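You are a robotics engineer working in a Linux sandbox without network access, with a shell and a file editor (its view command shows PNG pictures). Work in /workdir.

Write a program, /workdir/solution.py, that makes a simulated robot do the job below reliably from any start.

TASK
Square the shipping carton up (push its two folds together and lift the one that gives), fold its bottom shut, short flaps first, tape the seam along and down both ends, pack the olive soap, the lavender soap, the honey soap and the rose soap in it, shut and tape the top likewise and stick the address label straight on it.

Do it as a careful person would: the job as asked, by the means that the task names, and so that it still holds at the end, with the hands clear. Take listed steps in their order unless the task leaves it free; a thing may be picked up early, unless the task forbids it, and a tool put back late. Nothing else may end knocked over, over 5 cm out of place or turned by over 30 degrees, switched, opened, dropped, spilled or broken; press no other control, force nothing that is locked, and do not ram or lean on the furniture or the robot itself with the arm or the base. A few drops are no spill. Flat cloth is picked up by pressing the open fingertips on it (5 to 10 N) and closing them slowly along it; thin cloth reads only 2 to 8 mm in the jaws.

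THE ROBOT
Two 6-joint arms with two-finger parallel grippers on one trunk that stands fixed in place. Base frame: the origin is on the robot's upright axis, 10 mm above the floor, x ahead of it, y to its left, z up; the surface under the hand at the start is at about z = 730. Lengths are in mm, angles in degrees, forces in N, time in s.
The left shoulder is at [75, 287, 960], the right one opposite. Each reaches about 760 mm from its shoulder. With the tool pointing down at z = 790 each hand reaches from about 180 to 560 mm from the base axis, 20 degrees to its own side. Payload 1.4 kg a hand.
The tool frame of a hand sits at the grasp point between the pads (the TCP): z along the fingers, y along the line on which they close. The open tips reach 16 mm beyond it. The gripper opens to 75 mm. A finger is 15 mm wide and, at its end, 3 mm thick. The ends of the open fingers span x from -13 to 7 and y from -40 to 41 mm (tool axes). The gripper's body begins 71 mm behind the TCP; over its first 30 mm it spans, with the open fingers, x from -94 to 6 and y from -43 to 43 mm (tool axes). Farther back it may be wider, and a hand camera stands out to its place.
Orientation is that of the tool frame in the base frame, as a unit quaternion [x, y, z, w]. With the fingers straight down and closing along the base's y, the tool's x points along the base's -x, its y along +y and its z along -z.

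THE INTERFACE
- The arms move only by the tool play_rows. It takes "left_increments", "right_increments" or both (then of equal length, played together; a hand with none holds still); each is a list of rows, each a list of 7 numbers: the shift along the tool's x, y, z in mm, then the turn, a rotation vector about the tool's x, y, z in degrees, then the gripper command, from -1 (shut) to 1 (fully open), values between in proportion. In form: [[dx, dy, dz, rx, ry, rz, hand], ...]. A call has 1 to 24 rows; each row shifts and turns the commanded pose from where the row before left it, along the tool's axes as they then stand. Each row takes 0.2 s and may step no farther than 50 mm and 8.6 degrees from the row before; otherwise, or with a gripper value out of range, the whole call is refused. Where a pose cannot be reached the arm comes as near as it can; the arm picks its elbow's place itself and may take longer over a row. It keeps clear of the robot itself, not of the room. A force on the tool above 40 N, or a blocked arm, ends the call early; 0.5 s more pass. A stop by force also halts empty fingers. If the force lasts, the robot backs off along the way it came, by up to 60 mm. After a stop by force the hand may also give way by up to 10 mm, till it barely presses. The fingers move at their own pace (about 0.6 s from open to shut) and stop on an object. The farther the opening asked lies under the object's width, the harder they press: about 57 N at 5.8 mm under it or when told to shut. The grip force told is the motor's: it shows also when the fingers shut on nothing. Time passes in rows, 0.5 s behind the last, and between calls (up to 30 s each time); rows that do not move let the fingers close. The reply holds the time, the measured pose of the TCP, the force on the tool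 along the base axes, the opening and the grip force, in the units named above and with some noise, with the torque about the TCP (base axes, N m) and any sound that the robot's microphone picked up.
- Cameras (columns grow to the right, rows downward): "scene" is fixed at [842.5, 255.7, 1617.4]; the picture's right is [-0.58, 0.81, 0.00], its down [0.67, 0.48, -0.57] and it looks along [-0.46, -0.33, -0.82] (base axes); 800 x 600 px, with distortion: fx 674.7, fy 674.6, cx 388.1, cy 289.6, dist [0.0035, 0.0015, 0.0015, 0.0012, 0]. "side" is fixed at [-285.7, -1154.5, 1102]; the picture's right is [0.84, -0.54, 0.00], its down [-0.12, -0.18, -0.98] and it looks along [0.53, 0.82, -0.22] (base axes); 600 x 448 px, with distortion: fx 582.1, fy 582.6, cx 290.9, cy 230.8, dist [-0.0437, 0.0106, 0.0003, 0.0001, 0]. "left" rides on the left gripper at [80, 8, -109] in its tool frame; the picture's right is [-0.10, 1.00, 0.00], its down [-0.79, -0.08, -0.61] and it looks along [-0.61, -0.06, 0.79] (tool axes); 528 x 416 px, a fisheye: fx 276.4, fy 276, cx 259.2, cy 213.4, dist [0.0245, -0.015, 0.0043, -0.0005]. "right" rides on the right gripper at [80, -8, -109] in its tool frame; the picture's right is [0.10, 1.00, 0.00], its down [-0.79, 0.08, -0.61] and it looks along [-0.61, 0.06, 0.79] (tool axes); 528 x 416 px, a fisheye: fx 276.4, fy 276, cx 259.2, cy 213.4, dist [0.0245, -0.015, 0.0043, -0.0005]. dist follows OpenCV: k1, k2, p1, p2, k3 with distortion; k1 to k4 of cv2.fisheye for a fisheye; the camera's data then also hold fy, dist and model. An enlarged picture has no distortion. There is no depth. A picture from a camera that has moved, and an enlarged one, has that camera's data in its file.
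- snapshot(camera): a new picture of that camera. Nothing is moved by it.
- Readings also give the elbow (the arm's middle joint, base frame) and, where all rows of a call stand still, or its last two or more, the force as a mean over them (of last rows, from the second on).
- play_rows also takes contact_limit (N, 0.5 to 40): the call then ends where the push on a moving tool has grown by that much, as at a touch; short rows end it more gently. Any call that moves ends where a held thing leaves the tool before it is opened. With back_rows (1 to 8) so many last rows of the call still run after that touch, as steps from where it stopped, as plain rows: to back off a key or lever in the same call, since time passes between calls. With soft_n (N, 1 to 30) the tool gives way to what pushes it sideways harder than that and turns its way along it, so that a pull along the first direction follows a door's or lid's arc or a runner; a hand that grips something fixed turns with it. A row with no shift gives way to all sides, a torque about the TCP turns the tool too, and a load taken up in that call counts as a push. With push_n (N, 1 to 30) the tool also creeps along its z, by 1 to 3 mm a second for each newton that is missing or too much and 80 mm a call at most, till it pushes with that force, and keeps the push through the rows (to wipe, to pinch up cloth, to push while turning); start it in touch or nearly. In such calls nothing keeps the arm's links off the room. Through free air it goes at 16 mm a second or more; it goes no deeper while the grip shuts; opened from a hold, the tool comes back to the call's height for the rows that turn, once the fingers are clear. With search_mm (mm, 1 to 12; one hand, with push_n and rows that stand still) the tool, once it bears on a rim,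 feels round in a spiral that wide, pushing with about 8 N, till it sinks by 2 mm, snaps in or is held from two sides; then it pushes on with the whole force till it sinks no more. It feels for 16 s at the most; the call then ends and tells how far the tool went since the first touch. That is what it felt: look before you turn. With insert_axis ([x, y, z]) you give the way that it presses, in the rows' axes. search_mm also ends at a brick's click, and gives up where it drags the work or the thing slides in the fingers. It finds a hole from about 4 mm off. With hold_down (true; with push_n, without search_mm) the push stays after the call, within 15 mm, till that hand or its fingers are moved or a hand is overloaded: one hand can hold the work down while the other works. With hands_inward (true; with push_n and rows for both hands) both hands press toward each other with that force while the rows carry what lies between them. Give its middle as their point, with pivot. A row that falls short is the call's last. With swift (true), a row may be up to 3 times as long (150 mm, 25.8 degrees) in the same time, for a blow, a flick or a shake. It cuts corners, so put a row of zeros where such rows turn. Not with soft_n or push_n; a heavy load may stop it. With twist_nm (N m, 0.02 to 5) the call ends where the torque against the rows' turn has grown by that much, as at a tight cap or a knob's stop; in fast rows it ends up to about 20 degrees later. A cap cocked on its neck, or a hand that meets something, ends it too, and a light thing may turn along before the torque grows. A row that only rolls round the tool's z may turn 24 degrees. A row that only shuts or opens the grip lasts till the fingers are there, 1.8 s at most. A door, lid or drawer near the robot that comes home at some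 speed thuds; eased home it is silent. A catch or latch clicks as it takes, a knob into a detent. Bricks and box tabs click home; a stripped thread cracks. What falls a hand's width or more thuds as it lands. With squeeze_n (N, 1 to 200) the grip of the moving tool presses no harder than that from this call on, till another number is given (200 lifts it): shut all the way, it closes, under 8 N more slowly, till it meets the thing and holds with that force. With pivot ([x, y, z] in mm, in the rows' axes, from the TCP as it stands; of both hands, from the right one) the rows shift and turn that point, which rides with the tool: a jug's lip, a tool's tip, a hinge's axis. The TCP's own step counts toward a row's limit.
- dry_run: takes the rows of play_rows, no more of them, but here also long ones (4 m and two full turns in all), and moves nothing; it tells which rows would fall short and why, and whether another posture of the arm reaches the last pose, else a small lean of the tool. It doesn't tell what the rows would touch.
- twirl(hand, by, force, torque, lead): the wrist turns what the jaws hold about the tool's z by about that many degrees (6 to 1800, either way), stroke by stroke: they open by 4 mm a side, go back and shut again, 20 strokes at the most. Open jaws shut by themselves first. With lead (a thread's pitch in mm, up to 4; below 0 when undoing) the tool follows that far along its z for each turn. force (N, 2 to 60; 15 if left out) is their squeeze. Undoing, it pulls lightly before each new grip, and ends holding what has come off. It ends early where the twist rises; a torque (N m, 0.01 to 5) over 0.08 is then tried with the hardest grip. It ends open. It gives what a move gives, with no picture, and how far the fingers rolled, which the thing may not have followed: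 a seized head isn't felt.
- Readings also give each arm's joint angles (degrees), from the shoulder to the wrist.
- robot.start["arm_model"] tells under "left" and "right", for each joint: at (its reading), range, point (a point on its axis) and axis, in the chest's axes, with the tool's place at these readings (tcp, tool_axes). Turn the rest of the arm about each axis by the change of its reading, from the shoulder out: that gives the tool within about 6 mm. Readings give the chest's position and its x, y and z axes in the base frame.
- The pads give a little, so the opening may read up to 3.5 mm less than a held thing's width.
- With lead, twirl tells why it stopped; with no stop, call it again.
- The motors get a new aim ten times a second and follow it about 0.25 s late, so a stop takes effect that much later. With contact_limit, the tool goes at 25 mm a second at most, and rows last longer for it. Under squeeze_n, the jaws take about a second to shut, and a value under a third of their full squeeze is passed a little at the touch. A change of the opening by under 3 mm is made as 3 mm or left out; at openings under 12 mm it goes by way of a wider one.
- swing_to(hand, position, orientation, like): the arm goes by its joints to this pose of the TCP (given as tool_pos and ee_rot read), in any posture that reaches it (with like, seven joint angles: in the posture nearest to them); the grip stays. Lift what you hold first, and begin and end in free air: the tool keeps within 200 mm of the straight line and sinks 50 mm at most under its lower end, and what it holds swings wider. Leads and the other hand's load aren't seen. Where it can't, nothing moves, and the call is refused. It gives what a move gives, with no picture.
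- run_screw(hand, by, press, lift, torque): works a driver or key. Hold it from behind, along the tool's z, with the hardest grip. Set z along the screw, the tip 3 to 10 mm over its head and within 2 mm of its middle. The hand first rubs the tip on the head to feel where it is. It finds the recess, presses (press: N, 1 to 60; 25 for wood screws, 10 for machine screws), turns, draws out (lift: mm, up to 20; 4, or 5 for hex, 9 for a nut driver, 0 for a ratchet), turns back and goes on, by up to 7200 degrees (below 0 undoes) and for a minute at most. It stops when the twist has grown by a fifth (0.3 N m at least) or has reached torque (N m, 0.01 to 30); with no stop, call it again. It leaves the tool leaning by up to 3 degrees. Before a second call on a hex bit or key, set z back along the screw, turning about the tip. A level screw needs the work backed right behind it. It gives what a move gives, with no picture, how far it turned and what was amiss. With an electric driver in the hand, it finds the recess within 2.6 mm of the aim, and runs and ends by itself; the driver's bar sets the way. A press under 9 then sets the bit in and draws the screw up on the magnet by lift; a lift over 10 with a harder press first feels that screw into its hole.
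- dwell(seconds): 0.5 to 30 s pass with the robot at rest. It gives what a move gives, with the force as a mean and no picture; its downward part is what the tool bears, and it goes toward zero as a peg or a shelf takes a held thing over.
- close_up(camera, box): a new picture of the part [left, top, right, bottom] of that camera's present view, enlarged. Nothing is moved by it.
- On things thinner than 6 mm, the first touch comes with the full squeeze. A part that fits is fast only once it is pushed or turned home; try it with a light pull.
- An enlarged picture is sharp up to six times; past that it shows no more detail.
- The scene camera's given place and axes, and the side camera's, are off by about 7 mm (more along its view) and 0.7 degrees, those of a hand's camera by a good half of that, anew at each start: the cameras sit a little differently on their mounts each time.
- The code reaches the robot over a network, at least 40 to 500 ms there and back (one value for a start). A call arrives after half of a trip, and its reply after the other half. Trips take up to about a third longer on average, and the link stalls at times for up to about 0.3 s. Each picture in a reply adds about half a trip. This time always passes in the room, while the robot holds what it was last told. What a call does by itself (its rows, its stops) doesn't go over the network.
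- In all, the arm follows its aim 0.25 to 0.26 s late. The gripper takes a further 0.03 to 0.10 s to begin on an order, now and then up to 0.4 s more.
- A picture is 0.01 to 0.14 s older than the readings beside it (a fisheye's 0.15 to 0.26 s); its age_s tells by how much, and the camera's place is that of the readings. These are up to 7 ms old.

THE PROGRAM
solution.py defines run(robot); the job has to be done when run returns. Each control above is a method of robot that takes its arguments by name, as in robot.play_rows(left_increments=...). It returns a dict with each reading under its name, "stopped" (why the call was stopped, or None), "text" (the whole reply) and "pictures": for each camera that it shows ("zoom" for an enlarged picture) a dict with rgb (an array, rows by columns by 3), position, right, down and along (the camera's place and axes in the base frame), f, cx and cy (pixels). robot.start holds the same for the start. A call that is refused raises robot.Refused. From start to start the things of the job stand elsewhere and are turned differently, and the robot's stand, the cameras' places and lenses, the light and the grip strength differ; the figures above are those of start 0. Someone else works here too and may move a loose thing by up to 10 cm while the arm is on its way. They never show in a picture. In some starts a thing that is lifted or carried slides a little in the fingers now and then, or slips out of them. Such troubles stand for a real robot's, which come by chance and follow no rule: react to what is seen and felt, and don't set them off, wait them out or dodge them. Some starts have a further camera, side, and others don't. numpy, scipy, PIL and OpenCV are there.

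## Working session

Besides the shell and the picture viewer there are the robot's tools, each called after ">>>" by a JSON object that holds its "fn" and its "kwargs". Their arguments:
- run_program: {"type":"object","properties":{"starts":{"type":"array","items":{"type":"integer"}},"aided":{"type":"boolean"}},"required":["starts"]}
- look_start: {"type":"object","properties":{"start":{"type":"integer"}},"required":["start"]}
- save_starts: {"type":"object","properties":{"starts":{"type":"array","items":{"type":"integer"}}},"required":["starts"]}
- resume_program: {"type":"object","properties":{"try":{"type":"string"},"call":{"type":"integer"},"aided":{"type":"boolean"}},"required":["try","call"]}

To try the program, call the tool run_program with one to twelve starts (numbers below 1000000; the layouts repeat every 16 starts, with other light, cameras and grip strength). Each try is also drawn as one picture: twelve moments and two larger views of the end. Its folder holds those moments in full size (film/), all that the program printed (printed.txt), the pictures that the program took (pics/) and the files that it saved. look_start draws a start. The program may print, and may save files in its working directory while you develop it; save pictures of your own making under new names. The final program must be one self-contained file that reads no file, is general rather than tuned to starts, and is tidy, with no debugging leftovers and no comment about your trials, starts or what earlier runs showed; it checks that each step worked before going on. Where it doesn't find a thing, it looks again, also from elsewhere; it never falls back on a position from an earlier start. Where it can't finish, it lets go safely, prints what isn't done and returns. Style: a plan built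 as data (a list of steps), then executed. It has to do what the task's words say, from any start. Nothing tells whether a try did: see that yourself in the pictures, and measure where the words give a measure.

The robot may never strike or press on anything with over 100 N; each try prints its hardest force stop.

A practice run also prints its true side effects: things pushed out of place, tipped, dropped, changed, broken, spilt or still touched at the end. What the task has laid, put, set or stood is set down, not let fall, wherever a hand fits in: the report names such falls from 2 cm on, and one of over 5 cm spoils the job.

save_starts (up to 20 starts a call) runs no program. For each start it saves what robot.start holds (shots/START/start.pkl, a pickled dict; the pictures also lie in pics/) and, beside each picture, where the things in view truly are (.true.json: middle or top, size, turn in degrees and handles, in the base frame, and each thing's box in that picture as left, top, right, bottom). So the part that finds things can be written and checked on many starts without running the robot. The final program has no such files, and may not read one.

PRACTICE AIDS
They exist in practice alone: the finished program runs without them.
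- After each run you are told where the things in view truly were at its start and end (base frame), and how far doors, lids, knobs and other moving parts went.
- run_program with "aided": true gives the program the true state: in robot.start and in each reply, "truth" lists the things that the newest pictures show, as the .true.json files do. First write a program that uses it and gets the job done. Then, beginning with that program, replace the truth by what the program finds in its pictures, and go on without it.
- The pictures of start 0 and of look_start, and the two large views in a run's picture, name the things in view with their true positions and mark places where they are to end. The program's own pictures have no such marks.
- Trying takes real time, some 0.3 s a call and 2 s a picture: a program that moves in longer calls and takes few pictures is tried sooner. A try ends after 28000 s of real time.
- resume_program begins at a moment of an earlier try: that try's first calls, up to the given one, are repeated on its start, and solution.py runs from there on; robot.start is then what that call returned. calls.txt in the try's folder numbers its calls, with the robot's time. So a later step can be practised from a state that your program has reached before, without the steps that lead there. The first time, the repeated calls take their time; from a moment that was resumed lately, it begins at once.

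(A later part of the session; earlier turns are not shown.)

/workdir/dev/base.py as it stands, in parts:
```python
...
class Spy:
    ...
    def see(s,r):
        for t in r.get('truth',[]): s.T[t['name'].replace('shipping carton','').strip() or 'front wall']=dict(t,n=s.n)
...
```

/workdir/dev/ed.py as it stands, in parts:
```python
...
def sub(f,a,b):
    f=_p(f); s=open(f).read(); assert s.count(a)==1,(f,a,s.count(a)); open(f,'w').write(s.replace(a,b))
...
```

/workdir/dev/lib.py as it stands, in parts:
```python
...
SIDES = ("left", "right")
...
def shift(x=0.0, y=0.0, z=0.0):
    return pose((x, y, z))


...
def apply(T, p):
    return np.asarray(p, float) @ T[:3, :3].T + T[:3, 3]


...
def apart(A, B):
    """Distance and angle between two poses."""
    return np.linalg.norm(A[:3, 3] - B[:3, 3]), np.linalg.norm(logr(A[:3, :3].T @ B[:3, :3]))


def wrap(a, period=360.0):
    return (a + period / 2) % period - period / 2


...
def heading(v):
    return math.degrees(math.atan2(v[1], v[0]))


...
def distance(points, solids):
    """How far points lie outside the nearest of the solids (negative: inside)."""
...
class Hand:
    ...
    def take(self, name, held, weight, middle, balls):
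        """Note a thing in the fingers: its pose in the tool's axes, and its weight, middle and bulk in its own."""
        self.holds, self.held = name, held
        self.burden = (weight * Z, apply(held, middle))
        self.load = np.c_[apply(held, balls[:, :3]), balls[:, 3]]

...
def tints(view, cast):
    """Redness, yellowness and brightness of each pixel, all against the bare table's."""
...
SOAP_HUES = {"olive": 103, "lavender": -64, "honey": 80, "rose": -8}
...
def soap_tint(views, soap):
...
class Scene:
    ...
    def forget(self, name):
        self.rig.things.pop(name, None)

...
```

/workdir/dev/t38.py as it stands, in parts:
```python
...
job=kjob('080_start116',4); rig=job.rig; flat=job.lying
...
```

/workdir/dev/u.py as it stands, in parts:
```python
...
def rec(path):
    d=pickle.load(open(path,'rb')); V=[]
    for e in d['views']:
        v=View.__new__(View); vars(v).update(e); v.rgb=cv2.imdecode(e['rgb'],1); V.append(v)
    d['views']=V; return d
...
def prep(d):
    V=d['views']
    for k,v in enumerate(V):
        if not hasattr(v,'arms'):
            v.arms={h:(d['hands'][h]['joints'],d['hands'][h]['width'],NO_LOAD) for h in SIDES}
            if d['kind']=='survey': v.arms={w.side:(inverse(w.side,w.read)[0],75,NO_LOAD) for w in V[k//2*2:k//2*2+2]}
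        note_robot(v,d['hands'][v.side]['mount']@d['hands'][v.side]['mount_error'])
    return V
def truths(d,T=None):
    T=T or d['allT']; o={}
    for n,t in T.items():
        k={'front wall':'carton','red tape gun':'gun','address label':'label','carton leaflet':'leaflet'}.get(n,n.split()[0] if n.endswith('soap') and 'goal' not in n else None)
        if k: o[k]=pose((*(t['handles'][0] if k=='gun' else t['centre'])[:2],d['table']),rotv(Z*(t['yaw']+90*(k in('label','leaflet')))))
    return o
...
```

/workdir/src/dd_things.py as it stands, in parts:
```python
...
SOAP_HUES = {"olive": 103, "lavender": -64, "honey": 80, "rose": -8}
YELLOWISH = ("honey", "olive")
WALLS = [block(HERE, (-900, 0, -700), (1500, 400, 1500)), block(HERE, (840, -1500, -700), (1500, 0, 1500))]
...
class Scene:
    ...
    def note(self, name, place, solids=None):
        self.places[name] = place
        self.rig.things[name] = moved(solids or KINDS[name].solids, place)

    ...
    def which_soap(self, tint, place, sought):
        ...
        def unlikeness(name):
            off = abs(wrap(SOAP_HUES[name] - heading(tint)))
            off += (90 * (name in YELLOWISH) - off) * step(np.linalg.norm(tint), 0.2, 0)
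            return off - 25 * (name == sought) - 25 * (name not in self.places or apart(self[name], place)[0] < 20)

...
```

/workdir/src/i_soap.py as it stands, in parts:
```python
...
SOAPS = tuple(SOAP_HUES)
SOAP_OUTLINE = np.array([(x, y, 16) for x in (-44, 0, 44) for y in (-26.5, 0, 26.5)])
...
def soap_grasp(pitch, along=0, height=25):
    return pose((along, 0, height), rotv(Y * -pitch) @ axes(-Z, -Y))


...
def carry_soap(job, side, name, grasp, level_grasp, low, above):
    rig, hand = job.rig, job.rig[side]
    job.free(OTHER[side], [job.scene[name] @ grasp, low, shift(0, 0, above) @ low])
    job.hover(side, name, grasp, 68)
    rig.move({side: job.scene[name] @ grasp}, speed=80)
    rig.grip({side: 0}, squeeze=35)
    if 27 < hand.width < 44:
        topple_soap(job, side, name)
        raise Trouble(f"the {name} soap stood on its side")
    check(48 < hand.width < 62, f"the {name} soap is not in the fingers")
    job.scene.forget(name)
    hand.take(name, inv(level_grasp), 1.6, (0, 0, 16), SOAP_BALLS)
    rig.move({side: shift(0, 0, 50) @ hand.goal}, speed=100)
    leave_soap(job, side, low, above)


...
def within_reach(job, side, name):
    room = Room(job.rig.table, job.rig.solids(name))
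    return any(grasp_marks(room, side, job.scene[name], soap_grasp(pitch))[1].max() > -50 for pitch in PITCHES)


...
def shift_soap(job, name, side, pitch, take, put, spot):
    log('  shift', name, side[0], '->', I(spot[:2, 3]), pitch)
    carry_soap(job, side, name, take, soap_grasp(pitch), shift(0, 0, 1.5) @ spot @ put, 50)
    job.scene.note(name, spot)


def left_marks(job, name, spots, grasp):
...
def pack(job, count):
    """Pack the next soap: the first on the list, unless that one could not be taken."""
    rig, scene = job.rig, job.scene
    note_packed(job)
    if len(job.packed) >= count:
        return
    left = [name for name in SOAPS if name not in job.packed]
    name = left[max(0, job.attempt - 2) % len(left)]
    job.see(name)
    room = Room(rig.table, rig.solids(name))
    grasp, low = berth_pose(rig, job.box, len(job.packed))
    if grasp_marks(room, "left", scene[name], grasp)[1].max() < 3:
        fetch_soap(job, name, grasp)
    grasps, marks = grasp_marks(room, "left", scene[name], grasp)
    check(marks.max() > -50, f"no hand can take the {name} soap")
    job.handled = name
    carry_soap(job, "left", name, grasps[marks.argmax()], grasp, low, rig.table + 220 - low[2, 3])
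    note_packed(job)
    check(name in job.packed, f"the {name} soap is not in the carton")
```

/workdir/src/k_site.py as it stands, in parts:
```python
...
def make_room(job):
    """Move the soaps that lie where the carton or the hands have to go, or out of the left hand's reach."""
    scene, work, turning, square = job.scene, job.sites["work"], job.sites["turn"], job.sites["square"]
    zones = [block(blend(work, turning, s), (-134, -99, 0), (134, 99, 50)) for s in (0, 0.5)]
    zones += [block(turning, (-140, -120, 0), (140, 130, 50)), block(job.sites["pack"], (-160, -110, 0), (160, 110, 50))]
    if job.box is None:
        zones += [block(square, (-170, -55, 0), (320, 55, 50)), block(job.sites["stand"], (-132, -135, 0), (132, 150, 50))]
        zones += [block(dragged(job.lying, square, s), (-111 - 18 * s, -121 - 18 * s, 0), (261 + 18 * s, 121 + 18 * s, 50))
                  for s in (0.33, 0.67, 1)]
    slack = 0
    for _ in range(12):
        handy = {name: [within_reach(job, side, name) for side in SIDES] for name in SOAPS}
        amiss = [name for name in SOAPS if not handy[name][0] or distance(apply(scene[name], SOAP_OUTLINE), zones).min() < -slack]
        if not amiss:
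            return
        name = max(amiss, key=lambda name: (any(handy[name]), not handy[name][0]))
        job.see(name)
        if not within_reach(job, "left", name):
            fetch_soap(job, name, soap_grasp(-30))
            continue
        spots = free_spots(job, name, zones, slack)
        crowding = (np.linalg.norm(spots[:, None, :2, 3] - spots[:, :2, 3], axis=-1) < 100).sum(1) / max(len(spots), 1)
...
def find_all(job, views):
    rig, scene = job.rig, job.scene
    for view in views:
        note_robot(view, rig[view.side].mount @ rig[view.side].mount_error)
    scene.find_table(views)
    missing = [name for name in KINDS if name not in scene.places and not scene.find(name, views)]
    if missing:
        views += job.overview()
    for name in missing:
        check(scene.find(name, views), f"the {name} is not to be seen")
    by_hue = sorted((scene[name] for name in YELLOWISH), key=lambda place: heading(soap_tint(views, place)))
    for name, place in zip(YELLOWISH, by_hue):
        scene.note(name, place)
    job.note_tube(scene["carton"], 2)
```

```bash
cd /workdir/dev; cat u.py; grep -n "def tints" -A22 ../src/d_see.py; grep -n "def colour_cast" -A16 ../src/d_see.py; grep -n "def soap_look" -A12 ../src/d_see.py; ls ../runs/085_start131 | head -50
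```

```text
import sys,os; sys.path.insert(0,'/workdir/dev')
from lib import *
import pickle,glob
np.set_printoptions(precision=1,suppress=True,linewidth=200)
def views(path):
    out=[]
    for d in pickle.load(open(path,'rb')):
        v=View.__new__(View); vars(v).update(d); out.append(v)
    return out
def plan_view(v,F,xr,yr,z,res=0.5,grid=20):
    xs=np.arange(xr[0],xr[1],res); ys=np.arange(yr[1],yr[0],-res)
    G=np.stack([*np.meshgrid(xs,ys),np.full((len(ys),len(xs)),float(z))],-1)
    im=v.sample(apply(F,G))[...,::-1].copy(); o=im.copy()
    if grid:
        for x in range(int(np.ceil(xr[0]/grid))*grid,xr[1],grid):
            u=int(round((x-xr[0])/res)); cv2.line(o,(u,0),(u,9999),(0,255,0) if x else (0,255,255)); cv2.putText(im,str(x),(u+1,10),0,.33,(255,255,255))
        for y in range(int(np.ceil(yr[0]/grid))*grid,yr[1],grid):
            u=int(round((yr[1]-y)/res)); cv2.line(o,(0,u),(9999,u),(0,255,0) if y else (0,255,255)); cv2.putText(im,str(y),(1,u-1),0,.33,(255,255,255))
    return cv2.addWeighted(im,.75,o,.25,0)
def why(side,P,solids,opening=0,other=None,load=NO_LOAD):
    q,m=inverse(side,np.array(P)); print('q',q,'margin',m)
    print('solids',[Room(0,[s]).clearance(side,q,opening,load).round() for s in solids], 'other',Room(0,[],other).clearance(side,q,opening,load).round())
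def rec(path):
    d=pickle.load(open(path,'rb')); V=[]
    for e in d['views']:
        v=View.__new__(View); vars(v).update(e); v.rgb=cv2.imdecode(e['rgb'],1); V.append(v)
    d['views']=V; return d
def wire(im,v,P,col=(0,255,0),k=1,closed=True):
    P=np.asarray(P,float); Q=np.concatenate([np.linspace(a,b,8) for a,b in zip(P,np.roll(P,-1,0) if closed else P[1:])])
    cv2.polylines(im,[(((v.project(Q)+.5)*k-.5)*16).astype(np.int32)],False,col,1,cv2.LINE_AA,4)
def big(v,k=2): return cv2.resize(v.rgb[...,::-1],None,fx=k,fy=k,interpolation=cv2.INTER_CUBIC)
def mont(ims,cols,w=None,path='/workdir/dev/m.png'):
    if w: ims=[cv2.resize(i,(w,int(i.shape[0]*w/i.shape[1])),interpolation=cv2.INTER_AREA) for i in ims]
    H=max(i.shape[0] for i in ims); W=max(i.shape[1] for i in ims); o=np.zeros((H*-(-len(ims)//cols),W*cols,3),np.uint8)
    for k,i in enumerate(ims): o[k//cols*H:k//cols*H+i.shape[0],k%cols*W:k%cols*W+i.shape[1]]=i if i.ndim==3 else i[...,None]
    cv2.imwrite(path,o)
def tpose(t): return pose(t['centre'],rotv(Z*t['yaw']))
def top(t): s=vec(*t['size'])/2; return apply(tpose(t),[s*(a,b,1) for a,b in ((-1,-1),(1,-1),(1,1),(-1,1))])
import types,time,warnings; warnings.simplefilter('ignore')
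def prep(d):
    V=d['views']
    for k,v in enumerate(V):
        if not hasattr(v,'arms'):
            v.arms={h:(d['hands'][h]['joints'],d['hands'][h]['width'],NO_LOAD) for h in SIDES}
            if d['kind']=='survey': v.arms={w.side:(inverse(w.side,w.read)[0],75,NO_LOAD) for w in V[k//2*2:k//2*2+2]}
        note_robot(v,d['hands'][v.side]['mount']@d['hands'][v.side]['mount_error'])
    return V
def truths(d,T=None):
    T=T or d['allT']; o={}
    for n,t in T.items():
        k={'front wall':'carton','red tape gun':'gun','address label':'label','carton leaflet':'leaflet'}.get(n,n.split()[0] if n.endswith('soap') and 'goal' not in n else None)
        if k: o[k]=pose((*(t['handles'][0] if k=='gun' else t['centre'])[:2],d['table']),rotv(Z*(t['yaw']+90*(k in('label','leaflet')))))
    return o
def I(v): return ','.join(str(int(round(a))) for a in v)
def draw(im,v,solids,col=(0,255,0),k=1):
    for s in solids:
        c=corners(s)
        for f in ((0,1,3,2),(4,5,7,6),(0,1,5,4),(2,3,7,6)): wire(im,v,c[list(f)],col,k)
import lib; lib.log_fit=lib.log=lambda *a:None
26:def tints(view, cast):
27-    """Redness, yellowness and brightness of each pixel, all against the bare table's."""
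28-    light = np.log(cv2.GaussianBlur(view.rgb.astype(np.float32), (0, 0), 0.6) + 10)
29-    unclipped = step(light.max(-1), 5.58, 5.5)
30-    red, yellow = (light[..., k] - light[..., k + 1] - float(cast[k]) * unclipped for k in (0, 1))
31-    table = light[..., 1][(view.clear > 0.9) & (red + yellow < -0.03) & (red < 0.03)]
32-    return red, yellow, light[..., 1] - (np.percentile(table, 60) if table.size > 500 else 4.8)
33-
34-
35-def colour_cast(views, table):
36-    """By how much a camera shows the table redder and yellower than it is."""
37-    points = grid(np.arange(400, 650, 8), np.arange(-450, 300, 8), table)
38-    seen = np.vstack([np.stack([view.sample(points, tint) for tint in tints(view, (0, 0))], -1)
39-                      [view.sample(points, view.clear) > 0.9] for view in views])
40-    warmth = seen[:, 0] + seen[:, 1]
41-    return np.median(seen[warmth < np.percentile(warmth, 15) + 0.08, :2], axis=0) - (-0.04, -0.11)
42-
43-
44-def card_look(red, yellow, bright):
45-    shade = np.clip(bright, -0.6, 0)
46-    return 2 * step(red + yellow + 0.3 * shade, 0.05, 0.28) * step(yellow + 0.1 * shade, 0.02, 0.12) * step(red, -0.05, 0) - 1
47-
48-
35:def colour_cast(views, table):
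36-    """By how much a camera shows the table redder and yellower than it is."""
37-    points = grid(np.arange(400, 650, 8), np.arange(-450, 300, 8), table)
38-    seen = np.vstack([np.stack([view.sample(points, tint) for tint in tints(view, (0, 0))], -1)
39-                      [view.sample(points, view.clear) > 0.9] for view in views])
40-    warmth = seen[:, 0] + seen[:, 1]
41-    return np.median(seen[warmth < np.percentile(warmth, 15) + 0.08, :2], axis=0) - (-0.04, -0.11)
42-
43-
44-def card_look(red, yellow, bright):
45-    shade = np.clip(bright, -0.6, 0)
46-    return 2 * step(red + yellow + 0.3 * shade, 0.05, 0.28) * step(yellow + 0.1 * shade, 0.02, 0.12) * step(red, -0.05, 0) - 1
47-
48-
49-def soap_look(red, yellow, bright):
50-    shade = np.minimum(bright, 0)
51-    return 2 * np.maximum.reduce([step(red + 0.3 * shade, 0.03, 0.12), step(yellow + 0.3 * shade, 0.02, 0.2),
49:def soap_look(red, yellow, bright):
50-    shade = np.minimum(bright, 0)
51-    return 2 * np.maximum.reduce([step(red + 0.3 * shade, 0.03, 0.12), step(yellow + 0.3 * shade, 0.02, 0.2),
52-                                  step(red - yellow, 0.17, 0.27), step(bright, 0.3, 0.6)]) - 1
53-
54-
55-def packed_look(*tint):
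56-    return np.maximum(card_look(*tint), 0.7 * soap_look(*tint) - 0.3)
57-
58-
59-def paper_look(red, yellow, bright):
60-    return (2 * step(bright, 0.1, 0.5) - 1) * step(np.maximum(red, yellow), 0.14, 0.07)
61-
000_scene_leave.png
001_scene_fail.png
002_scene_leave.png
003_scene_fail.png
004_scene_leave.png
005_scene_bent.png
006_scene_clasp.png
007_scene_clasp.png
008_scene_pinched.png
009_scene_fail.png
010_scene_fail.png
011_scene_fail.png
012_scene_fail.png
calls.txt
film
film.png
log.txt
pics
printed.txt
rec_0058_survey.pkl
rec_0063_honey.pkl
rec_0067_honey.pkl
rec_0079_rose.pkl
rec_0083_rose.pkl
rec_0090_carton.pkl
rec_0094_carton.pkl
rec_0097_lavender.pkl
rec_0101_lavender.pkl
rec_0123_lavender.pkl
rec_0135_rose.pkl
rec_0139_rose.pkl
rec_0148_carton.pkl
rec_0152_lavender.pkl
rec_0155_lavender.pkl
rec_0177_lavender.pkl
rec_0191_carton.pkl
rec_0205_carton.pkl
rec_0219_carton.pkl
rec_0250_carton.pkl
rec_0264_carton.pkl
rec_0267_carton.pkl
rec_0271_carton.pkl
rec_0284_carton.pkl
rec_0288_carton.pkl
rec_0304_carton.pkl
rec_0311_carton.pkl
rec_0318_carton.pkl
s1.pkl
s2.pkl
s3.pkl
```

```bash
cd /workdir; cat src/e_job.py src/z_plan.py
```

```text
# ---------------------------------------------------------------- what is known of the work

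SIGHTS = np.array([turn(Z, way) @ turn(X, -90 - steep) @ turn(Z, roll) @ shift(0, 0, -1) @ turn(X, -14)
                   for way in range(0, 360, 15) for steep in (30, 42, 54, 66, 78) for roll in range(-90, 91, 30)])
OVERVIEW = ((450, 250), (450, 0), (450, -250), (450, -500), (680, -400), (380, -720))
RAKES = fingertips(Z, 12)
RESTS = np.array([(out, back, 110, 65, 0, 0) for out in (0, -20, 15, -40) for back in (-20, -35)])  # the right arm's


class Job:
    def __init__(self, robot):
        self.rig = Rig(robot)
        self.scene = Scene(self.rig)
        self.lying, self.shear, self.fold_level = None, 2, 0.0
        self.box, self.rim, self.flaps, self.taped = None, None, [0, 0, 0, 0], None
        self.sites, self.attempt, self.gun_amiss = {}, 0, False
        self.packed, self.handled = [], None
        self.peeled, self.label = None, None

    def look(self, side):
        view, hand = self.rig.look(side), self.rig[side]
        note_robot(view, hand.mount @ hand.mount_error)
        view.tints = tints(view, self.scene.casts[side])
        return view

    def sight(self, side, points, steep, far, earlier, toward):
        """The best pose from which a hand's camera sees some points, and how much it is disliked."""
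        rig, hand, room = self.rig, self.rig[side], self.rig.room(side)
        cameras = np.concatenate([SIGHTS] * 3)
        reach = np.repeat(vec(1, 0.85, 1.2) * far, len(SIGHTS))
        dislike = np.abs(np.degrees(np.arcsin(cameras[:, 2, 3])) - steep) / 4 + np.abs(reach - far) / 40
        dislike -= 25 * cameras[:, :3, 3] @ toward
        cameras[:, :3, 3] = points.mean(0) + cameras[:, :3, 3] * reach[:, None]
        poses = cameras @ inv(hand.mount)
        q, margin = inverse(side, poses)
        q, poses, eyes, dislike = (a[margin > 4] for a in (q, poses, cameras[:, :3, 3], dislike))
        if not len(q):
            return np.inf, side, None
        screens = [solid for own in rig.things.values() if distance(points, own).min() > 12 for solid in own]
        unseen = hidden(eyes, points, room.other[0][0], room.other[1] + 10)
        unseen |= entry(eyes[:, None], points - eyes[:, None], screens) < 1
        clearance = room.clearance(side, q, 75, hand.load)
        dislike += np.abs(q - hand.joints).max(1) / 30 + 20 * unseen.mean(1) + np.maximum(0, 45 - clearance) / 3
        dislike += 1000 * (clearance < 12) + sum(15 * step(np.linalg.norm(eyes - view.place[:3, 3], axis=1), 250, 50)
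                                                 for view in earlier)
        return dislike.min(), side, poses[dislike.argmin()]

    def watch(self, sides, points, steep=60, far=380, earlier=(), toward=(0, 0, 0)):
        """A picture of some points by one of the given hands, from elsewhere than some earlier ones."""
        rig = self.rig
        sights = [self.sight(side, np.array(points), steep, far, earlier, vec(*toward)) for side in sides]
        dislike, side, T = min(sights, key=lambda sight: sight[0])
        check(dislike < 500, "no camera gets a good view")
        rig.travel(side, T)
        if rig[side].opening < 70 and not rig[side].holds:
            rig.grip({side: 75})
        rig.rest()
        return self.look(side)

    def free(self, side, coming=()):
        """Take a hand up and out of the other's way, also of some poses that the other is going to take."""
        rig, hand, other = self.rig, self.rig[side], self.rig[OTHER[side]]
        poses = forward(side, RESTS * (1 if side == "right" else vec(-1, 1, 1, 1, 1, 1)))
        centres, radii = sweep(other.side, [other.pose, *coming], 75, other.load)
        marks = sum(Room(rig.table, rig.solids(), (centres, radii + margin)).ease(side, poses[:, None], 75, hand.load)
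                    for margin in (0, 50))
        rest = poses[(marks - np.arange(len(poses))).argmax()]
        if sum(apart(rest, hand.goal)) > 5:
            rig.travel(side, rest)

    def approach(self, paths, opening):
        """Bring hands to the beginnings of their paths; any other hand gets out of the way."""
        rig = self.rig
        for side in SIDES:
            other = OTHER[side]
            if side not in paths or other in paths and rig.room(other, *rig.things).ease(other, [paths[other][:1]])[0] < 15:
                self.free(side, paths[other])
        rig.grip(opening if isinstance(opening, dict) else dict.fromkeys(paths, opening))
        for side, path in paths.items():
            rig.travel(side, path[0])

    def either_hand(self, paths, what, opening, dislike, without=()):
        """The hand and the number of the path that are easiest, of some paths at the carton.

        A rehearsal, which leaves some things out, asks for a margin that the work itself may use up."""
        room = Room(self.rig.table, self.rig.solids("carton", *without))
        marks = np.array([room.ease(side, paths, opening) for side in SIDES])
        check(marks.max() > (1 if without else -6), f"no hand has a clear way to {what}")
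        side, k = np.unravel_index(np.where(marks < 1, marks - 999, marks - dislike).argmax(), marks.shape)
        return SIDES[side], k

    def overview(self):
        return [self.watch(SIDES, [(*spot, self.rig.table)], 66, 420) for spot in OVERVIEW]

    def seek(self, name, sides=SIDES):
        """Find a rigid thing again: where it last was, then from elsewhere, then all over the table."""
        scene, views = self.scene, []
        points = np.vstack([corners(solid) for solid in moved(KINDS[name].solids, scene[name])])
        for far in (330, 400):
            views.append(self.watch(sides, points, 68, far, views))
            if scene.find(name, views, scene[name]):
                return True
        return scene.find(name, views + self.overview())

    def see(self, name, sides=SIDES):
        check(self.seek(name, sides), f"the {name} is not to be seen")

    def confirm(self, side, name):
        """See from a hand over a thing that it still lies where it did."""
        scene, before = self.scene, self.scene[name]
        self.rig.rest()
        check(scene.find(name, [self.look(side)], before), f"the {name} is no longer under the hand")
        if name in SOAP_HUES and apart(before, scene[name])[1] > 90:
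            scene.note(name, scene[name] @ turn(Z, 180))
        gap, angle = apart(before, scene[name])
        check(gap < 15 and angle < 10, f"the {name} has been moved")

    def hover(self, side, name, grasp, opening):
        """Go over a thing, ready to take it."""
        self.rig[side].opening = opening
        self.rig.travel(side, shift(0, 0, 60) @ self.scene[name] @ grasp)
        self.confirm(side, name)

    def rake(self, name, points):
        """Draw a thing that no hand can take toward the robot, with shut fingertips set down behind one of its points."""
        rig, place = self.rig, self.scene[name]
        outline = np.vstack([corners(solid) for solid in rig.things[name]])
        rooms = [Room(rig.table, rig.solids(*without)) for without in ((), (name,))]
        for veer, point, side, behind in product((0, -35, 35), apply(place, points), SIDES, (35, 55, 75, 95)):
            way = level(heading(point - ARM_BASE[side]) + veer)
            before, after = (distance(outline - far * way, rig.solids(name)).min() for far in (0, 70))
            if after < min(before, 5) or self.scene.inland(point - 90 * way) < 10:
                continue
            paths = np.array([shift(*(point + far * way)[:2], rig.table + up)
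                              for far, up in ((behind, 80), (behind, 14), (-50, 14), (-35, 14), (-35, 80))]) @ RAKES[:, None]
            paths = paths[inverse(side, paths[:, 1])[1] > 2]
            marks = np.minimum(rooms[0].ease(side, paths[:, :2]), rooms[1].ease(side, paths[:, 2:]))
            if marks.max(initial=0) > 3:
                path = paths[np.where(marks > 3, marks - 30 * paths[:, 0, 2, 2], -99).argmax()]
                log('  rake', side[0], I(point), veer, behind, 'tilt', round(math.degrees(math.acos(-path[0, 2, 2]))))
                self.approach({side: path}, 0)
                rig.move({side: path[1:]}, speed=60)
                DEV(self, 'raked', [side], point, 420)
                return self.scene.note(name, pose(-70 * way) @ place)
        raise Trouble(f"no hand can move the {name}")

    def note_tube(self, lying, shear):
        self.lying, self.shear = lying, shear
        self.rig.things["carton"] = tube_solids(lying, shear)

    def note_box(self, box=None, flaps=None, shear=None):
        self.box = self.box if box is None else box
        self.flaps = self.flaps if flaps is None else list(flaps)
        self.shear = shear or self.shear
        self.rig.things["carton"] = carton_solids(self.box, self.rim, self.flaps, self.shear)

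    def see_carton(self, sides=SIDES, worked=(), doubt=lambda: False):
        """Find the carton again, lying or standing, and the angles of the flaps that were worked on."""
        views = []
        for allowed in (0.12, 0.2, 0.3):
            before = self.lying if self.box is None else self.box
            if self.box is None:
                points = np.vstack([corners(solid) for solid in tube_solids(self.lying, self.shear)])
                views.append(self.watch(sides, points, 55, 420, views, -0.4 * self.lying[:3, 1]))
            else:
                self.note_box()
                points = apply(self.box, [(x, y, self.rim) for x in (-110, 0, 110) for y in (-75, 75)])
                views.append(self.watch(sides, points, earlier=views))
            layers = self.scene.layers("carton", views, packed_look if self.packed else card_look, points.mean(0))
            if self.box is None:
                *state, shown, amiss = fit_tube(views, layers, self.lying, self.shear)
                log_carton(self, views, state, shown, amiss, worked)
                self.note_tube(*state)
            else:
                *state, shown, amiss = fit_box(views, layers, self.box, self.rim, self.flaps, self.shear, worked)
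                log_carton(self, views, state, shown, amiss, worked)
                self.note_box(*state)
            surprise = vec(*apart(before, state[0])) @ (1, 2) > 60 or len(views) == 1 and doubt()
            if shown > 0.4 and amiss < allowed * shown and not surprise:
                return views
        raise Trouble("the carton is not to be made out")


# ---------------------------------------------------------------- the plan

def shutting(end):
    return [(f"fold the first short {end} flap", fold_short, 0), (f"fold the second short {end} flap", fold_short, 2),
            (f"fold the long {end} flaps", fold_long), (f"tape the {end}", tape), ("lay the tape gun aside", secure_gun)]


PLAN = [
    ("find the things", look_round),
    ("choose where to work", choose_sites),
    ("move the soaps out of the way", make_room),
    ("look at the flat carton", Job.see_carton),
    ("slide the flat carton within reach", drag_flat),
    ("square the carton up", square_up),
    ("stand the carton bottom up", stand_up),
    ("bring the carton before the hands", tow_box, "work"),
    *shutting("bottom"),
    ("roll the carton onto its side", roll_box),
    ("stand the carton on its bottom", right_box),
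    ("bring the carton near the soaps", tow_box, "pack"),
    *[(f"pack soap {count} of 4", pack, count) for count in (1, 2, 3, 4)],
    ("bring the carton back before the hands", tow_box, "work"),
    *shutting("top"),
    ("stick the label on", stick_label),
    ("smooth the label down", smooth_label),
    ("put the tape gun back", return_gun),
]
TRIES = 6


def withdraw(job, side):
    """Stop pressing or pinching, and draw a hand back from whatever it is near."""
    rig, hand = job.rig, job.rig[side]
    if hand.holds in ("gun", *SOAPS) and hand.width < 15:
        lost = hand.pose @ hand.held
        job.scene.note(hand.holds, pose((*lost[:2, 3], rig.table), rotv(Z * heading(lost[:3, 0]))))
        job.gun_amiss |= hand.holds == "gun"
        hand.release()
    rig.ease_off(side)
    if not hand.holds and hand.opening < hand.width - 1:
        rig.grip({side: min(hand.width + 25, 75)})
    if Room(rig.table, rig.solids()).clearance(side, inverse(side, hand.pose)[0], hand.width, hand.load) < 20:
        rig.move({side: [shift(0, 0, up) @ hand.goal @ shift(0, 0, -30) for up in (10, 70)]}, speed=60)


def put_down(job, side):
    if job.rig[side].holds == "gun":
        put_gun_down(job)
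    elif job.rig[side].holds in SOAPS:
        put_soap_back(job, side)


def let_go(job):
    """Leave everything standing by itself, with both hands up and away."""
    sides = sorted(SIDES, key=lambda side: bool(job.rig[side].holds))
    for do, side in [(withdraw, side) for side in sides] + [(do, side) for side in sides for do in (put_down, Job.free)]:
        with suppress(Trouble, job.rig.robot.Refused):
            do(job, side)


def carry_out(job, what, do, *arguments):
    """Try a step until it has worked, looking afresh after each mishap; tells whether it has."""
    for job.attempt in range(TRIES):
        try:
            if job.attempt and job.lying is not None:
                job.see_carton(worked=[0, 1, 2, 3] * (job.rim != RIM_SIDE))
            do(job, *arguments)
            return True
        except Exception as mishap:
            print(f"Could not {what}: {mishap}")
            DEV_MISHAP(job, mishap)
            let_go(job)
    return False


def run(robot):
    job = Job(robot)
    for k, planned in enumerate(PLAN):
        if not carry_out(job, *planned):
            print("Not done:", "; ".join(what for what, *_ in PLAN[k:]))
            return
    let_go(job)
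    print("The carton is packed, taped and labelled.")
```

```bash
cd /workdir/dev; cat > t44.py <<'E'
from u import *
out=[]
for f in sorted(glob.glob('../runs/0[678][058]_start*/rec_*.pkl')):
    k=f.split('_')[-1][:-4]
    if k not in SOAP_HUES: continue
    d=rec(f)
    try: V=prep(d); st=d['state']['scene']
    except Exception as e: continue
    for v in V: v.tints=tints(v,st['casts'][v.side])
    P=d['place']; T=truths(d)
    if P is None: continue
    n=min(SOAP_HUES,key=lambda n:apart(T[n],P)[0] if n in T else 999); gap=apart(T[n],P)[0]
    if gap>30: continue
    t=soap_tint(V,P)
    out.append((f[8:20],f[-20:],n,heading(t),np.linalg.norm(t),t,V[-1].side,len(V)))
pickle.dump(out,open('/tmp/hues.pkl','wb'))
for n in SOAP_HUES:
    h=np.array([o[3] for o in out if o[2]==n]); print(n,len(h),np.percentile(h,[0,2,10,50,90,98,100]))
for o in out:
    if abs(wrap(o[3]-SOAP_HUES[o[2]]))>16 or 'start131' in o[0]: print(o[:3],round(o[3]),round(o[4],2),o[6],o[7])
E
time python3 t44.py
```

```text
olive 172 [ 88.2  93.9  97.  102.2 105.9 106.8 107.2]
lavender 139 [-73.2 -72.3 -70.6 -66.2 -56.5 -49.5 -45.4]
honey 184 [63.  69.8 71.4 77.1 87.3 90.3 93.8]
rose 147 [-45.1 -38.3 -15.1  -7.1   1.7   9.1  21.7]
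('065_start53/', '3/rec_0152_honey.pkl', 'honey') 63 0.44 left 1
('068_start65/', '65/rec_0115_rose.pkl', 'rose') 8 0.23 left 1
('068_start67/', '67/rec_0500_rose.pkl', 'rose') -39 0.07 left 1
('068_start69/', '69/rec_0129_rose.pkl', 'rose') 9 0.23 left 1
('068_start69/', '69/rec_0132_rose.pkl', 'rose') 13 0.23 left 1
('068_start71/', '1/rec_0442_honey.pkl', 'rose') -45 0.01 left 1
('068_start71/', '71/rec_0461_rose.pkl', 'rose') -38 0.05 left 1
('068_start72/', '72/rec_0529_rose.pkl', 'rose') -27 0.11 left 1
('078_start101', '01/rec_0134_rose.pkl', 'rose') 9 0.29 left 1
('078_start102', '02/rec_0113_rose.pkl', 'rose') -25 0.1 left 1
('078_start104', '04/rec_0509_rose.pkl', 'rose') 9 0.26 left 1
('078_start106', 'ec_0437_lavender.pkl', 'lavender') -48 0.14 left 1
('080_start117', '17/rec_0217_rose.pkl', 'rose') 22 0.1 right 1
('080_start124', '24/rec_0480_rose.pkl', 'rose') -40 0.03 left 1
('085_start131', '1/rec_0063_honey.pkl', 'honey') 83 0.42 left 1
('085_start131', '1/rec_0067_honey.pkl', 'honey') 77 0.39 left 1
('085_start131', '31/rec_0079_rose.pkl', 'lavender') -57 0.13 right 1
('085_start131', 'ec_0123_lavender.pkl', 'rose') -29 0.13 left 1
('085_start131', '31/rec_0135_rose.pkl', 'lavender') -64 0.16 right 1
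('085_start131', 'ec_0177_lavender.pkl', 'lavender') -62 0.22 right 1
('085_start136', 'ec_0490_lavender.pkl', 'lavender') -45 0.11 left 1
real	0m24.161s
user	0m41.580s
sys	0m3.503s
```

```bash
cd /workdir; cat dev/ed.py; python3 - <<'E'
import sys; sys.path.insert(0,'dev')
from ed import *
sub('src/k_site.py','''    by_hue = sorted((scene[name] for name in YELLOWISH), key=lambda place: heading(soap_tint(views, place)))
    for name, place in zip(YELLOWISH, by_hue):
        scene.note(name, place)
''','''    for alike in (YELLOWISH, PINKISH):
        by_hue = sorted((scene[name] for name in alike), key=lambda place: heading(soap_tint(views, place)))
        for name, place in zip(alike, by_hue):
            scene.note(name, place)
''')
sub('src/dd_things.py','YELLOWISH = ("honey", "olive")','YELLOWISH, PINKISH = ("honey", "olive"), ("lavender", "rose")')
sub('src/dd_things.py','return off - 25 * (name == sought) - 25 * (name not in self.places or apart(self[name], place)[0] < 20)','return off - 25 * (name == sought) - (40 * (apart(self[name], place)[0] < 20) if name in self.places else 25)')
E
cat runs/085_start133/log.txt | cut -c1-200 | grep -n "" | sed -n '1,30p'; grep -n "" runs/085_start133/log.txt | cut -c1-200 | tail -52; ls dev/t4*.py; cat dev/t43.py
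```

```text
import os
def _p(f): return '/workdir/'+f if os.path.exists('/workdir/'+f) else f'/workdir/src/{f}.py'
def sub(f,a,b):
    f=_p(f); s=open(f).read(); assert s.count(a)==1,(f,a,s.count(a)); open(f,'w').write(s.replace(a,b))
def fn(f,name,new):
    """replace a top-level def/class or a method (name like 'Job.see') by new text"""
    import ast
    f=_p(f); s=open(f).read(); L=s.split('\n'); body=ast.parse(s).body
    for part in name.split('.'): node=[n for n in body if getattr(n,'name',0)==part][0]; body=node.body
    a=min([node.lineno]+[d.lineno for d in node.decorator_list])-1; b=node.end_lineno
    if not new:
        while a and not L[a-1]: a-=1
    L[a:b]=new.strip('\n').split('\n') if new else []; open(f,'w').write('\n'.join(L))
1:#0 [0] 0s find the things
2:#1 [59] 103s choose where to work
3:  site shut 420,-220 -58 d 8
4:  site turn 410,-215 -86 d 1
5:  site pack 440,-40 -130 d 5
6:  site square 425,-260 -88 d 6
7:  site stand 410,-100 -104 d 14
8:#2 [60] 127s move the soaps out of the way
9:  [63] olive l d 0,0,1 q 94/2
10:  shift olive r -> 500,170 -45
11:  [67] olive r d 4,2,-1 q 96/2
12:  [80] olive r d 3,4,-1 q 97/0
13:  shift olive l -> 440,230 -30
14:  [84] olive l d 0,2,1 q 96/2
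15:  [96] lavender r d 0,1,0 q 96/1
16:  shift lavender l -> 540,210 -30
17:  [100] lavender l d 1,-3,0 q 93/3
18:  [112] honey r d 1,-2,0 q 97/0
19:  shift honey l -> 600,110 -30
20:  [117] honey l d -4,1,1 q 91/3
21:  [129] rose r d 1,0,0 q 97/1
22:  shift rose l -> 640,190 -45
23:  [133] rose l d -5,0,-1 q 88/1
24:  [137] stopped in row 6 (left hand): the held thing left the tool
25:TROUBLE [137] stopped in row 6 (left hand): the held thing left the tool; the commanded pose is now the measured one @make_room>shift_soap>carry_soap>leave_soap>travel>swing>move>play
26:  [146] carton r 402,-282,-92 d 2,-1,0 a 2 true [2.0] q 93/2
27:  [150] honey l d 1,-3,0 q 73/1
28:TROUBLE [150] no hand can move the honey @make_room>fetch_soap
29:  [158] carton r 403,-282,-92 d 0,1,0 a 2 true [2.0] q 93/2
30:  [161] honey l d 0,0,-1 q 75/1
1:#0 [0] 0s find the things
2:#1 [59] 103s choose where to work
3:  site shut 420,-220 -58 d 8
4:  site turn 410,-215 -86 d 1
5:  site pack 440,-40 -130 d 5
6:  site square 425,-260 -88 d 6
7:  site stand 410,-100 -104 d 14
8:#2 [60] 127s move the soaps out of the way
9:  [63] olive l d 0,0,1 q 94/2
10:  shift olive r -> 500,170 -45
11:  [67] olive r d 4,2,-1 q 96/2
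12:  [80] olive r d 3,4,-1 q 97/0
13:  shift olive l -> 440,230 -30
14:  [84] olive l d 0,2,1 q 96/2
15:  [96] lavender r d 0,1,0 q 96/1
16:  shift lavender l -> 540,210 -30
17:  [100] lavender l d 1,-3,0 q 93/3
18:  [112] honey r d 1,-2,0 q 97/0
19:  shift honey l -> 600,110 -30
20:  [117] honey l d -4,1,1 q 91/3
21:  [129] rose r d 1,0,0 q 97/1
22:  shift rose l -> 640,190 -45
23:  [133] rose l d -5,0,-1 q 88/1
24:  [137] stopped in row 6 (left hand): the held thing left the tool
25:TROUBLE [137] stopped in row 6 (left hand): the held thing left the tool; the commanded pose is now the measured one @make_room>shift_soap>carry_soap>leave_soap>travel>swing>move>play
26:  [146] carton r 402,-282,-92 d 2,-1,0 a 2 true [2.0] q 93/2
27:  [150] honey l d 1,-3,0 q 73/1
28:TROUBLE [150] no hand can move the honey @make_room>fetch_soap
29:  [158] carton r 403,-282,-92 d 0,1,0 a 2 true [2.0] q 93/2
30:  [161] honey l d 0,0,-1 q 75/1
31:TROUBLE [161] no hand can move the honey @make_room>fetch_soap
32:  [169] carton r 403,-282,-92 d 1,0,0 a 2 true [2.0] q 93/2
33:  [172] honey l d 0,0,0 q 74/1
34:TROUBLE [172] no hand can move the honey @make_room>fetch_soap
35:GAVE UP
dev/t4.py
dev/t40.py
dev/t41.py
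dev/t42.py
dev/t43.py
dev/t44.py
dev/t45.py
dev/t46.py
dev/t47.py
from u import *
ims=[]
for f in ['../runs/080_start117/rec_0147_rose.pkl','../runs/080_start117/rec_0217_rose.pkl','../runs/080_start124/rec_0480_rose.pkl','../runs/080_start117/rec_0130_honey.pkl']:
    d=rec(f); V=prep(d); st=d['state']['scene']
    for v in V: v.tints=tints(v,st['casts'][v.side])
    P=d['near']; v=V[-1]
    ends=apply(P,grid((-38,-30,30,38),(-16,0,16),26)); print(st['casts'],soap_hue(V,P)); print(v.sample(ends).reshape(-1,3).T)
    im=big(v); draw(im,v,moved(SOAP,P),k=2); ims.append(im)
mont(ims,2,500)
```

```bash
cd /workdir; python3 - <<'E'
import sys; sys.path.insert(0,'dev')
from ed import *
sub('src/i_soap.py','''    job.scene.forget(name)
    hand.take(name''','''    job.scene.forget(name)
    job.handled = name
    hand.take(name''')
sub('src/i_soap.py','''    carry_soap(job, side, name, take, soap_grasp(pitch), shift(0, 0, 1.5) @ spot @ put, 50)
    job.scene.note(name, spot)
''','''    carry_soap(job, side, name, take, soap_grasp(pitch), shift(0, 0, 1.5) @ spot @ put, 50)
    job.scene.note(name, spot)
    job.handled = None
''')
sub('src/i_soap.py','''    job.handled = name
    carry_soap(job, "left"''','''    carry_soap(job, "left"''')
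sub('src/k_site.py','''    slack = 0
    for _ in range(12):
        handy = {name: [within_reach(job, side, name) for side in SIDES] for name in SOAPS}
        amiss = [name for name in SOAPS if not handy[name][0] or distance(apply(scene[name], SOAP_OUTLINE), zones).min() < -slack]
''','''    if job.handled:
        job.see(job.handled)
    job.handled, slack = None, 0
    for _ in range(12):
        handy = {name: [within_reach(job, side, name) for side in SIDES] for name in SOAPS}
        amiss = [name for name in SOAPS
                 if distance(apply(scene[name], SOAP_OUTLINE), zones).min() < -slack or not handy[name][0] and job.attempt < 3]
''')
E
cat dev/base.py dev/stand.py; cat dev/brief.sh
```

```text
import pickle, time, os, sys, traceback
np.set_printoptions(precision=1, suppress=True, linewidth=200)
_LOG = open('log.txt', 'w') if not os.environ.get('OFFLINE') else sys.stdout
def log(*a):
    print(*a, file=_LOG); _LOG.flush()

class Spy:
    """dev wrapper: counts calls, keeps truth, saves debug pictures"""
    def __init__(s, robot):
        s.r=robot; s.start=robot.start; s.Refused=robot.Refused; s.n=0; s.T={}; s.k=0; s.cams={}; s.moved=-1; s.see(robot.start)
    def see(s,r):
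        for t in r.get('truth',[]): s.T[t['name'].replace('shipping carton','').strip() or 'front wall']=dict(t,n=s.n)
    def __getattr__(s,name):
        def call(**kw):
            s.n+=1; r=getattr(s.r,name)(**kw); s.see(r)
            if name=='play_rows': s.moved=s.n
            if name in('play_rows','dwell'):
                extra=[l for l in r['text'].split('\n') if not l.startswith(('left_','right_','chest','time_s','left joints','right joints','stops so far','hardest'))]
                if extra and 'as much as was asked' not in extra[0]: log(f'  [{s.n}]',' / '.join(extra).replace(' hand out of reach, approached as far as the arm can',' SHORT').replace('the arm would meet the ','').replace('the force on the tool changed by as much as was asked','touch').split('; the commanded pose')[0][:150])
            return r
        return call
    def zoom(s, cam, p, size, tag=''):
        if cam not in s.cams: s.cams[cam] = s.start['pictures'][cam] if cam in s.start['pictures'] else s.snapshot(camera=cam)['pictures'][cam]
        c = s.cams[cam]; d = np.asarray(p) - c['position']; z = d @ c['along']
        u, v = c['cx'] + c['f'] * (d @ c['right'])/z, c['cy'] + c['f'] * (d @ c['down'])/z; r = c['f'] * size / z / 2
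        H,W=c['rgb'].shape[:2]; r=min(r,W/2-2); u=np.clip(u,r,W-r); v=np.clip(v,.75*r,H-.75*r)
        s.save(s.close_up(camera=cam,box=[int(a) for a in (u - r, v - .75 * r, u + r, v + .75 * r)])['pictures']['zoom']['rgb'],cam+'_'+tag)
    def save(s,rgb,tag):
        cv2.imwrite(f'{s.k:03d}_{tag}.png',rgb[...,::-1]); s.k+=1
    def carton(s, tag=''):
        f=s.T.get('front wall',{}); g=lambda n:f"{s.T[n]['now']:.0f}" if n in s.T and s.T[n]['n']>=s.n-1 else '?'
        log('  T',tag, *([I(f['centre']), f['yaw'], f['tilt']] if f.get('n',-9)>=s.n-1 else []),'W',g('left wall'),g('back wall'),*[e[0]+' '+','.join(g(f'{k} {e} flap') for k in ('left','right','front','back')) for e in ('bottom','top')])
def I(v): return ','.join(str(int(round(a))) for a in v)
def show(rig,tag,hs=SIDES):
    log(f'[{rig.robot.n}]',tag,*[f"|{h[0]} {I(rig[h].pose[:3,3])} e{I(rig[h].read[:3,3]-rig[h].aim[:3,3])} {apart(rig[h].read,rig[h].aim)[1]:.0f}d F{I(rig[h].force)} M{I(rig[h].moment*100)} w{rig[h].width}" for h in ([hs] if isinstance(hs,str) else hs)])
def keep(rig,name,**more):
    rig.rest()
    pickle.dump(dict(hands={h:vars(rig[h]) for h in SIDES},zero=ZERO_ERRORS,table=rig.table,things=rig.things,T=rig.robot.T,cams=rig.robot.cams,n=rig.robot.n,**more),open(name+'.pkl','wb'))
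def load(robot,path):
    d=pickle.load(open('/workdir/runs/'+path+'.pkl','rb')); spy=Spy(robot); spy.T={**d['T'],**spy.T}; spy.n=d['n']; spy.cams=d['cams']; rig=Rig(spy)
    for h in SIDES: vars(rig[h]).update(d['hands'][h])
    ZERO_ERRORS.update(d.get('zero') or {h:d['hands'][h]['offsets'] for h in SIDES})
    if 'zero' not in d: JOINT_GIVE[:]=(0,.1,.1,.4,.4,.4); JOINT_PLAY[:]=0
    rig.table=d.get('table',733); rig.things=d.get('things',{})
    return rig,spy,d
tip=touching
def true_things(rig):
    for n,t in rig.robot.T.items():
        if 'soap' in n or 'feeder' in n:
            s=vec(*t['size'])/2; rig.things[n]=[block(pose(t['centre'],rotv(Z*t['yaw'])),-s,s)]
def box_frame(spy,zt=733):
    f=spy.T['front wall']; new=lambda n:spy.T[n]['n']>=spy.n-1
    a,b=('front wall','back wall') if new('back wall') and new('front wall') else ('left wall','right wall')
    if not (new(a) and new(b)): log('  STALE')
    c=(vec(*spy.T[a]['centre'])+spy.T[b]['centre'])/2
    return pose((c[0],c[1],zt),rotv(Z*f['yaw']))

OFFLINE=bool(os.environ.get('OFFLINE')); PICS=True
def state_of(job): return dict({k:v for k,v in vars(job).items() if k not in('rig','scene')},scene={k:v for k,v in vars(job.scene).items() if k!='rig'})
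def record(job,kind,views,**more):
    if OFFLINE: return
    spy=job.rig.robot; V=[]
    for v in views: d={k:a for k,a in vars(v).items() if k not in('tints','clear','sparse_rays')}; d['rgb']=cv2.imencode('.png',v.rgb)[1]; V.append(d)
    pickle.dump(dict(kind=kind,views=V,T={n:t for n,t in spy.T.items() if t['n']>spy.moved},allT=spy.T,state=state_of(job),zero=ZERO_ERRORS,table=job.rig.table,things=job.rig.things,hands={h:vars(job.rig[h]) for h in SIDES},**more),open(f'rec_{spy.n:04d}_{kind}.pkl','wb'))
JOB=[None]
def rel(A,B): T=inv(A)@B; return I([*T[:2,3],wrap(heading(T[:3,0]),180)])
def log_fit(scene,name,views,near,place,shown,amiss):
    if near is not None: record(JOB[0],name,views,near=near,place=place); log(f'  [{scene.rig.robot.n}] {name} {views[-1].side[0]} d {rel(near,place)} q {shown*100:.0f}/{amiss*100:.0f}')
    elif shown<.38 or amiss>.1: log('  weak',name,round(shown,2),round(amiss,2))
def log_carton(job,views,state,shown,amiss,worked):
    record(job,'carton',views,got=state,worked=worked); old=job.lying if job.box is None else job.box; spy=job.rig.robot; T={n:t for n,t in spy.T.items() if t['n']>spy.moved}; tr=''
    if job.box is None: tr=[T[n]['now'] for n in('left wall','right wall') if n in T][:1]
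    else:
        tr=['?']*4
        for n,t in T.items():
            if ('bottom' if job.rim>130 else 'top')+' flap' in n: tr[int(round(heading(apply(inv(state[0]),t['pivot']))/90))%4]=f"{t['now']:.0f}"
        tr=','.join(tr)+f' sh {state[2]:.0f}/'+''.join([f"{T[n]['now']:.0f}" for n in('left wall','right wall') if n in T][:1])
    log(f'  [{spy.n}] carton {views[-1].side[0]} {I(state[0][:2,3])},{heading(state[0][:3,0]):.0f} d {rel(old,state[0])} a {I(np.ravel(state[1]))} true {tr} q {shown*100:.0f}/{amiss*100:.0f}')
def log_held(job,view,values,shown,amiss):
    record(job,'held',[view]); log(f'  [{job.rig.robot.n}] held',I(10*values),f'q {shown*100:.0f}/{amiss*100:.0f}')
def log_roller(job,top,stops):
    h=job.rig['right']; p=apply(h.pose@h.held,ROLLER)
    if len(stops)>1: log('   roller',I(apply(inv(top),p)-(stops[-1][0],0,stops[-1][1])),'at',I(stops[-1]))
    if len(stops)==2: DEV(job,'roll',(),p,380)
def DEV(job,tag,hs=(),p=None,size=480,cam='scene'):
    rig=job.rig
    if OFFLINE: return
    if hs: show(rig,tag,hs)
    if PICS and job.lying is not None: rig.robot.zoom(cam,(apply(job.lying,(60,0,60)) if job.box is None else apply(job.box,(0,0,job.rim))) if p is None else p,size,tag.split()[0])
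def keep_job(job,name): keep(job.rig,name,state=state_of(job))
def load_job(robot,path):
    rig,spy,d=load(robot,path); z=dict(ZERO_ERRORS); job=Job(spy); ZERO_ERRORS.update(z); job.rig=job.scene.rig=rig; st=dict(d['state']); vars(job.scene).update(st.pop('scene')); vars(job).update(st); return job
def dev_run(robot,first=0,last=99,path=None,tries=1,resume=()):
    if robot.start['time_s']>1:
        def miss(p): d=pickle.load(open(f'/workdir/runs/{p[0]}/s{p[1]}.pkl','rb')); return sum(np.linalg.norm(d['hands'][h]['read'][:3,3]-robot.start[h+'_tool_pos']) for h in SIDES)
        path,first=min(resume,key=miss)
    global TRIES; TRIES=tries
    job=JOB[0]=load_job(robot,f'{path}/s{first}') if path else Job(Spy(robot))
    for k,(what,do,*args) in list(enumerate(PLAN))[first:last]:
        if k>first: keep_job(job,f's{k}')
        log(f'#{k} [{job.rig.robot.n}] {job.rig.reply["time_s"]:.0f}s',what)
        if not carry_out(job,what,do,*args): log('GAVE UP'); return
    if k+1==len(PLAN): let_go(job); DEV(job,'done',(),None,400)
    keep_job(job,f's{k+1}'); log(f'#{k+1} [{job.rig.robot.n}] end')
def DEV_MISHAP(job,e):
    log(f'TROUBLE [{job.rig.robot.n}]',str(e)[:110] if isinstance(e,Trouble) else traceback.format_exc()[-900:],'@'+'>'.join(f'{x.name}' for x in traceback.extract_tb(e.__traceback__)[1:-1])); DEV(job,'fail')
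def log_lift(job,lift,angle):
    if OFFLINE or angle>35: return
    r=job.rig; L=inv(job.lying); p=apply(L@r['right'].pose,(0,39*np.sign(lift[0][:3,1]@job.lying[:3,0]),16))
    log('   lift',angle,'r',I(p),'F',I(L[:3,:3]@r['right'].force),'l',I(apply(L@r['left'].pose,TIP)),'felt',round(apply(L@lift[2],(0,39*np.sign(lift[0][:3,1]@job.lying[:3,0]),16))[2],1))
    if os.environ.get('LIFTPIC') and angle in(2,12,35): DEV(job,'lift',(),apply(job.lying,(200,0,30)),300)
#!/bin/bash
# usage: brief.sh [n last runs]: troubles and last step of each start
cd /workdir; for N in $(ls runs | cut -d_ -f1 | sort -nu | tail -${1:-1}); do for D in runs/${N}_*; do echo "== $D"; awk '/^#/{s=$1 $2; l=$0} /TROUBLE|GAVE|Error|thud|blocked/{if($0!~/touch/)print s, substr($0,1,190)} /stuck/{k=$0} /SHORT/{n++} END{print l, k, n?n" short":""}' $D/log.txt; done; done
```

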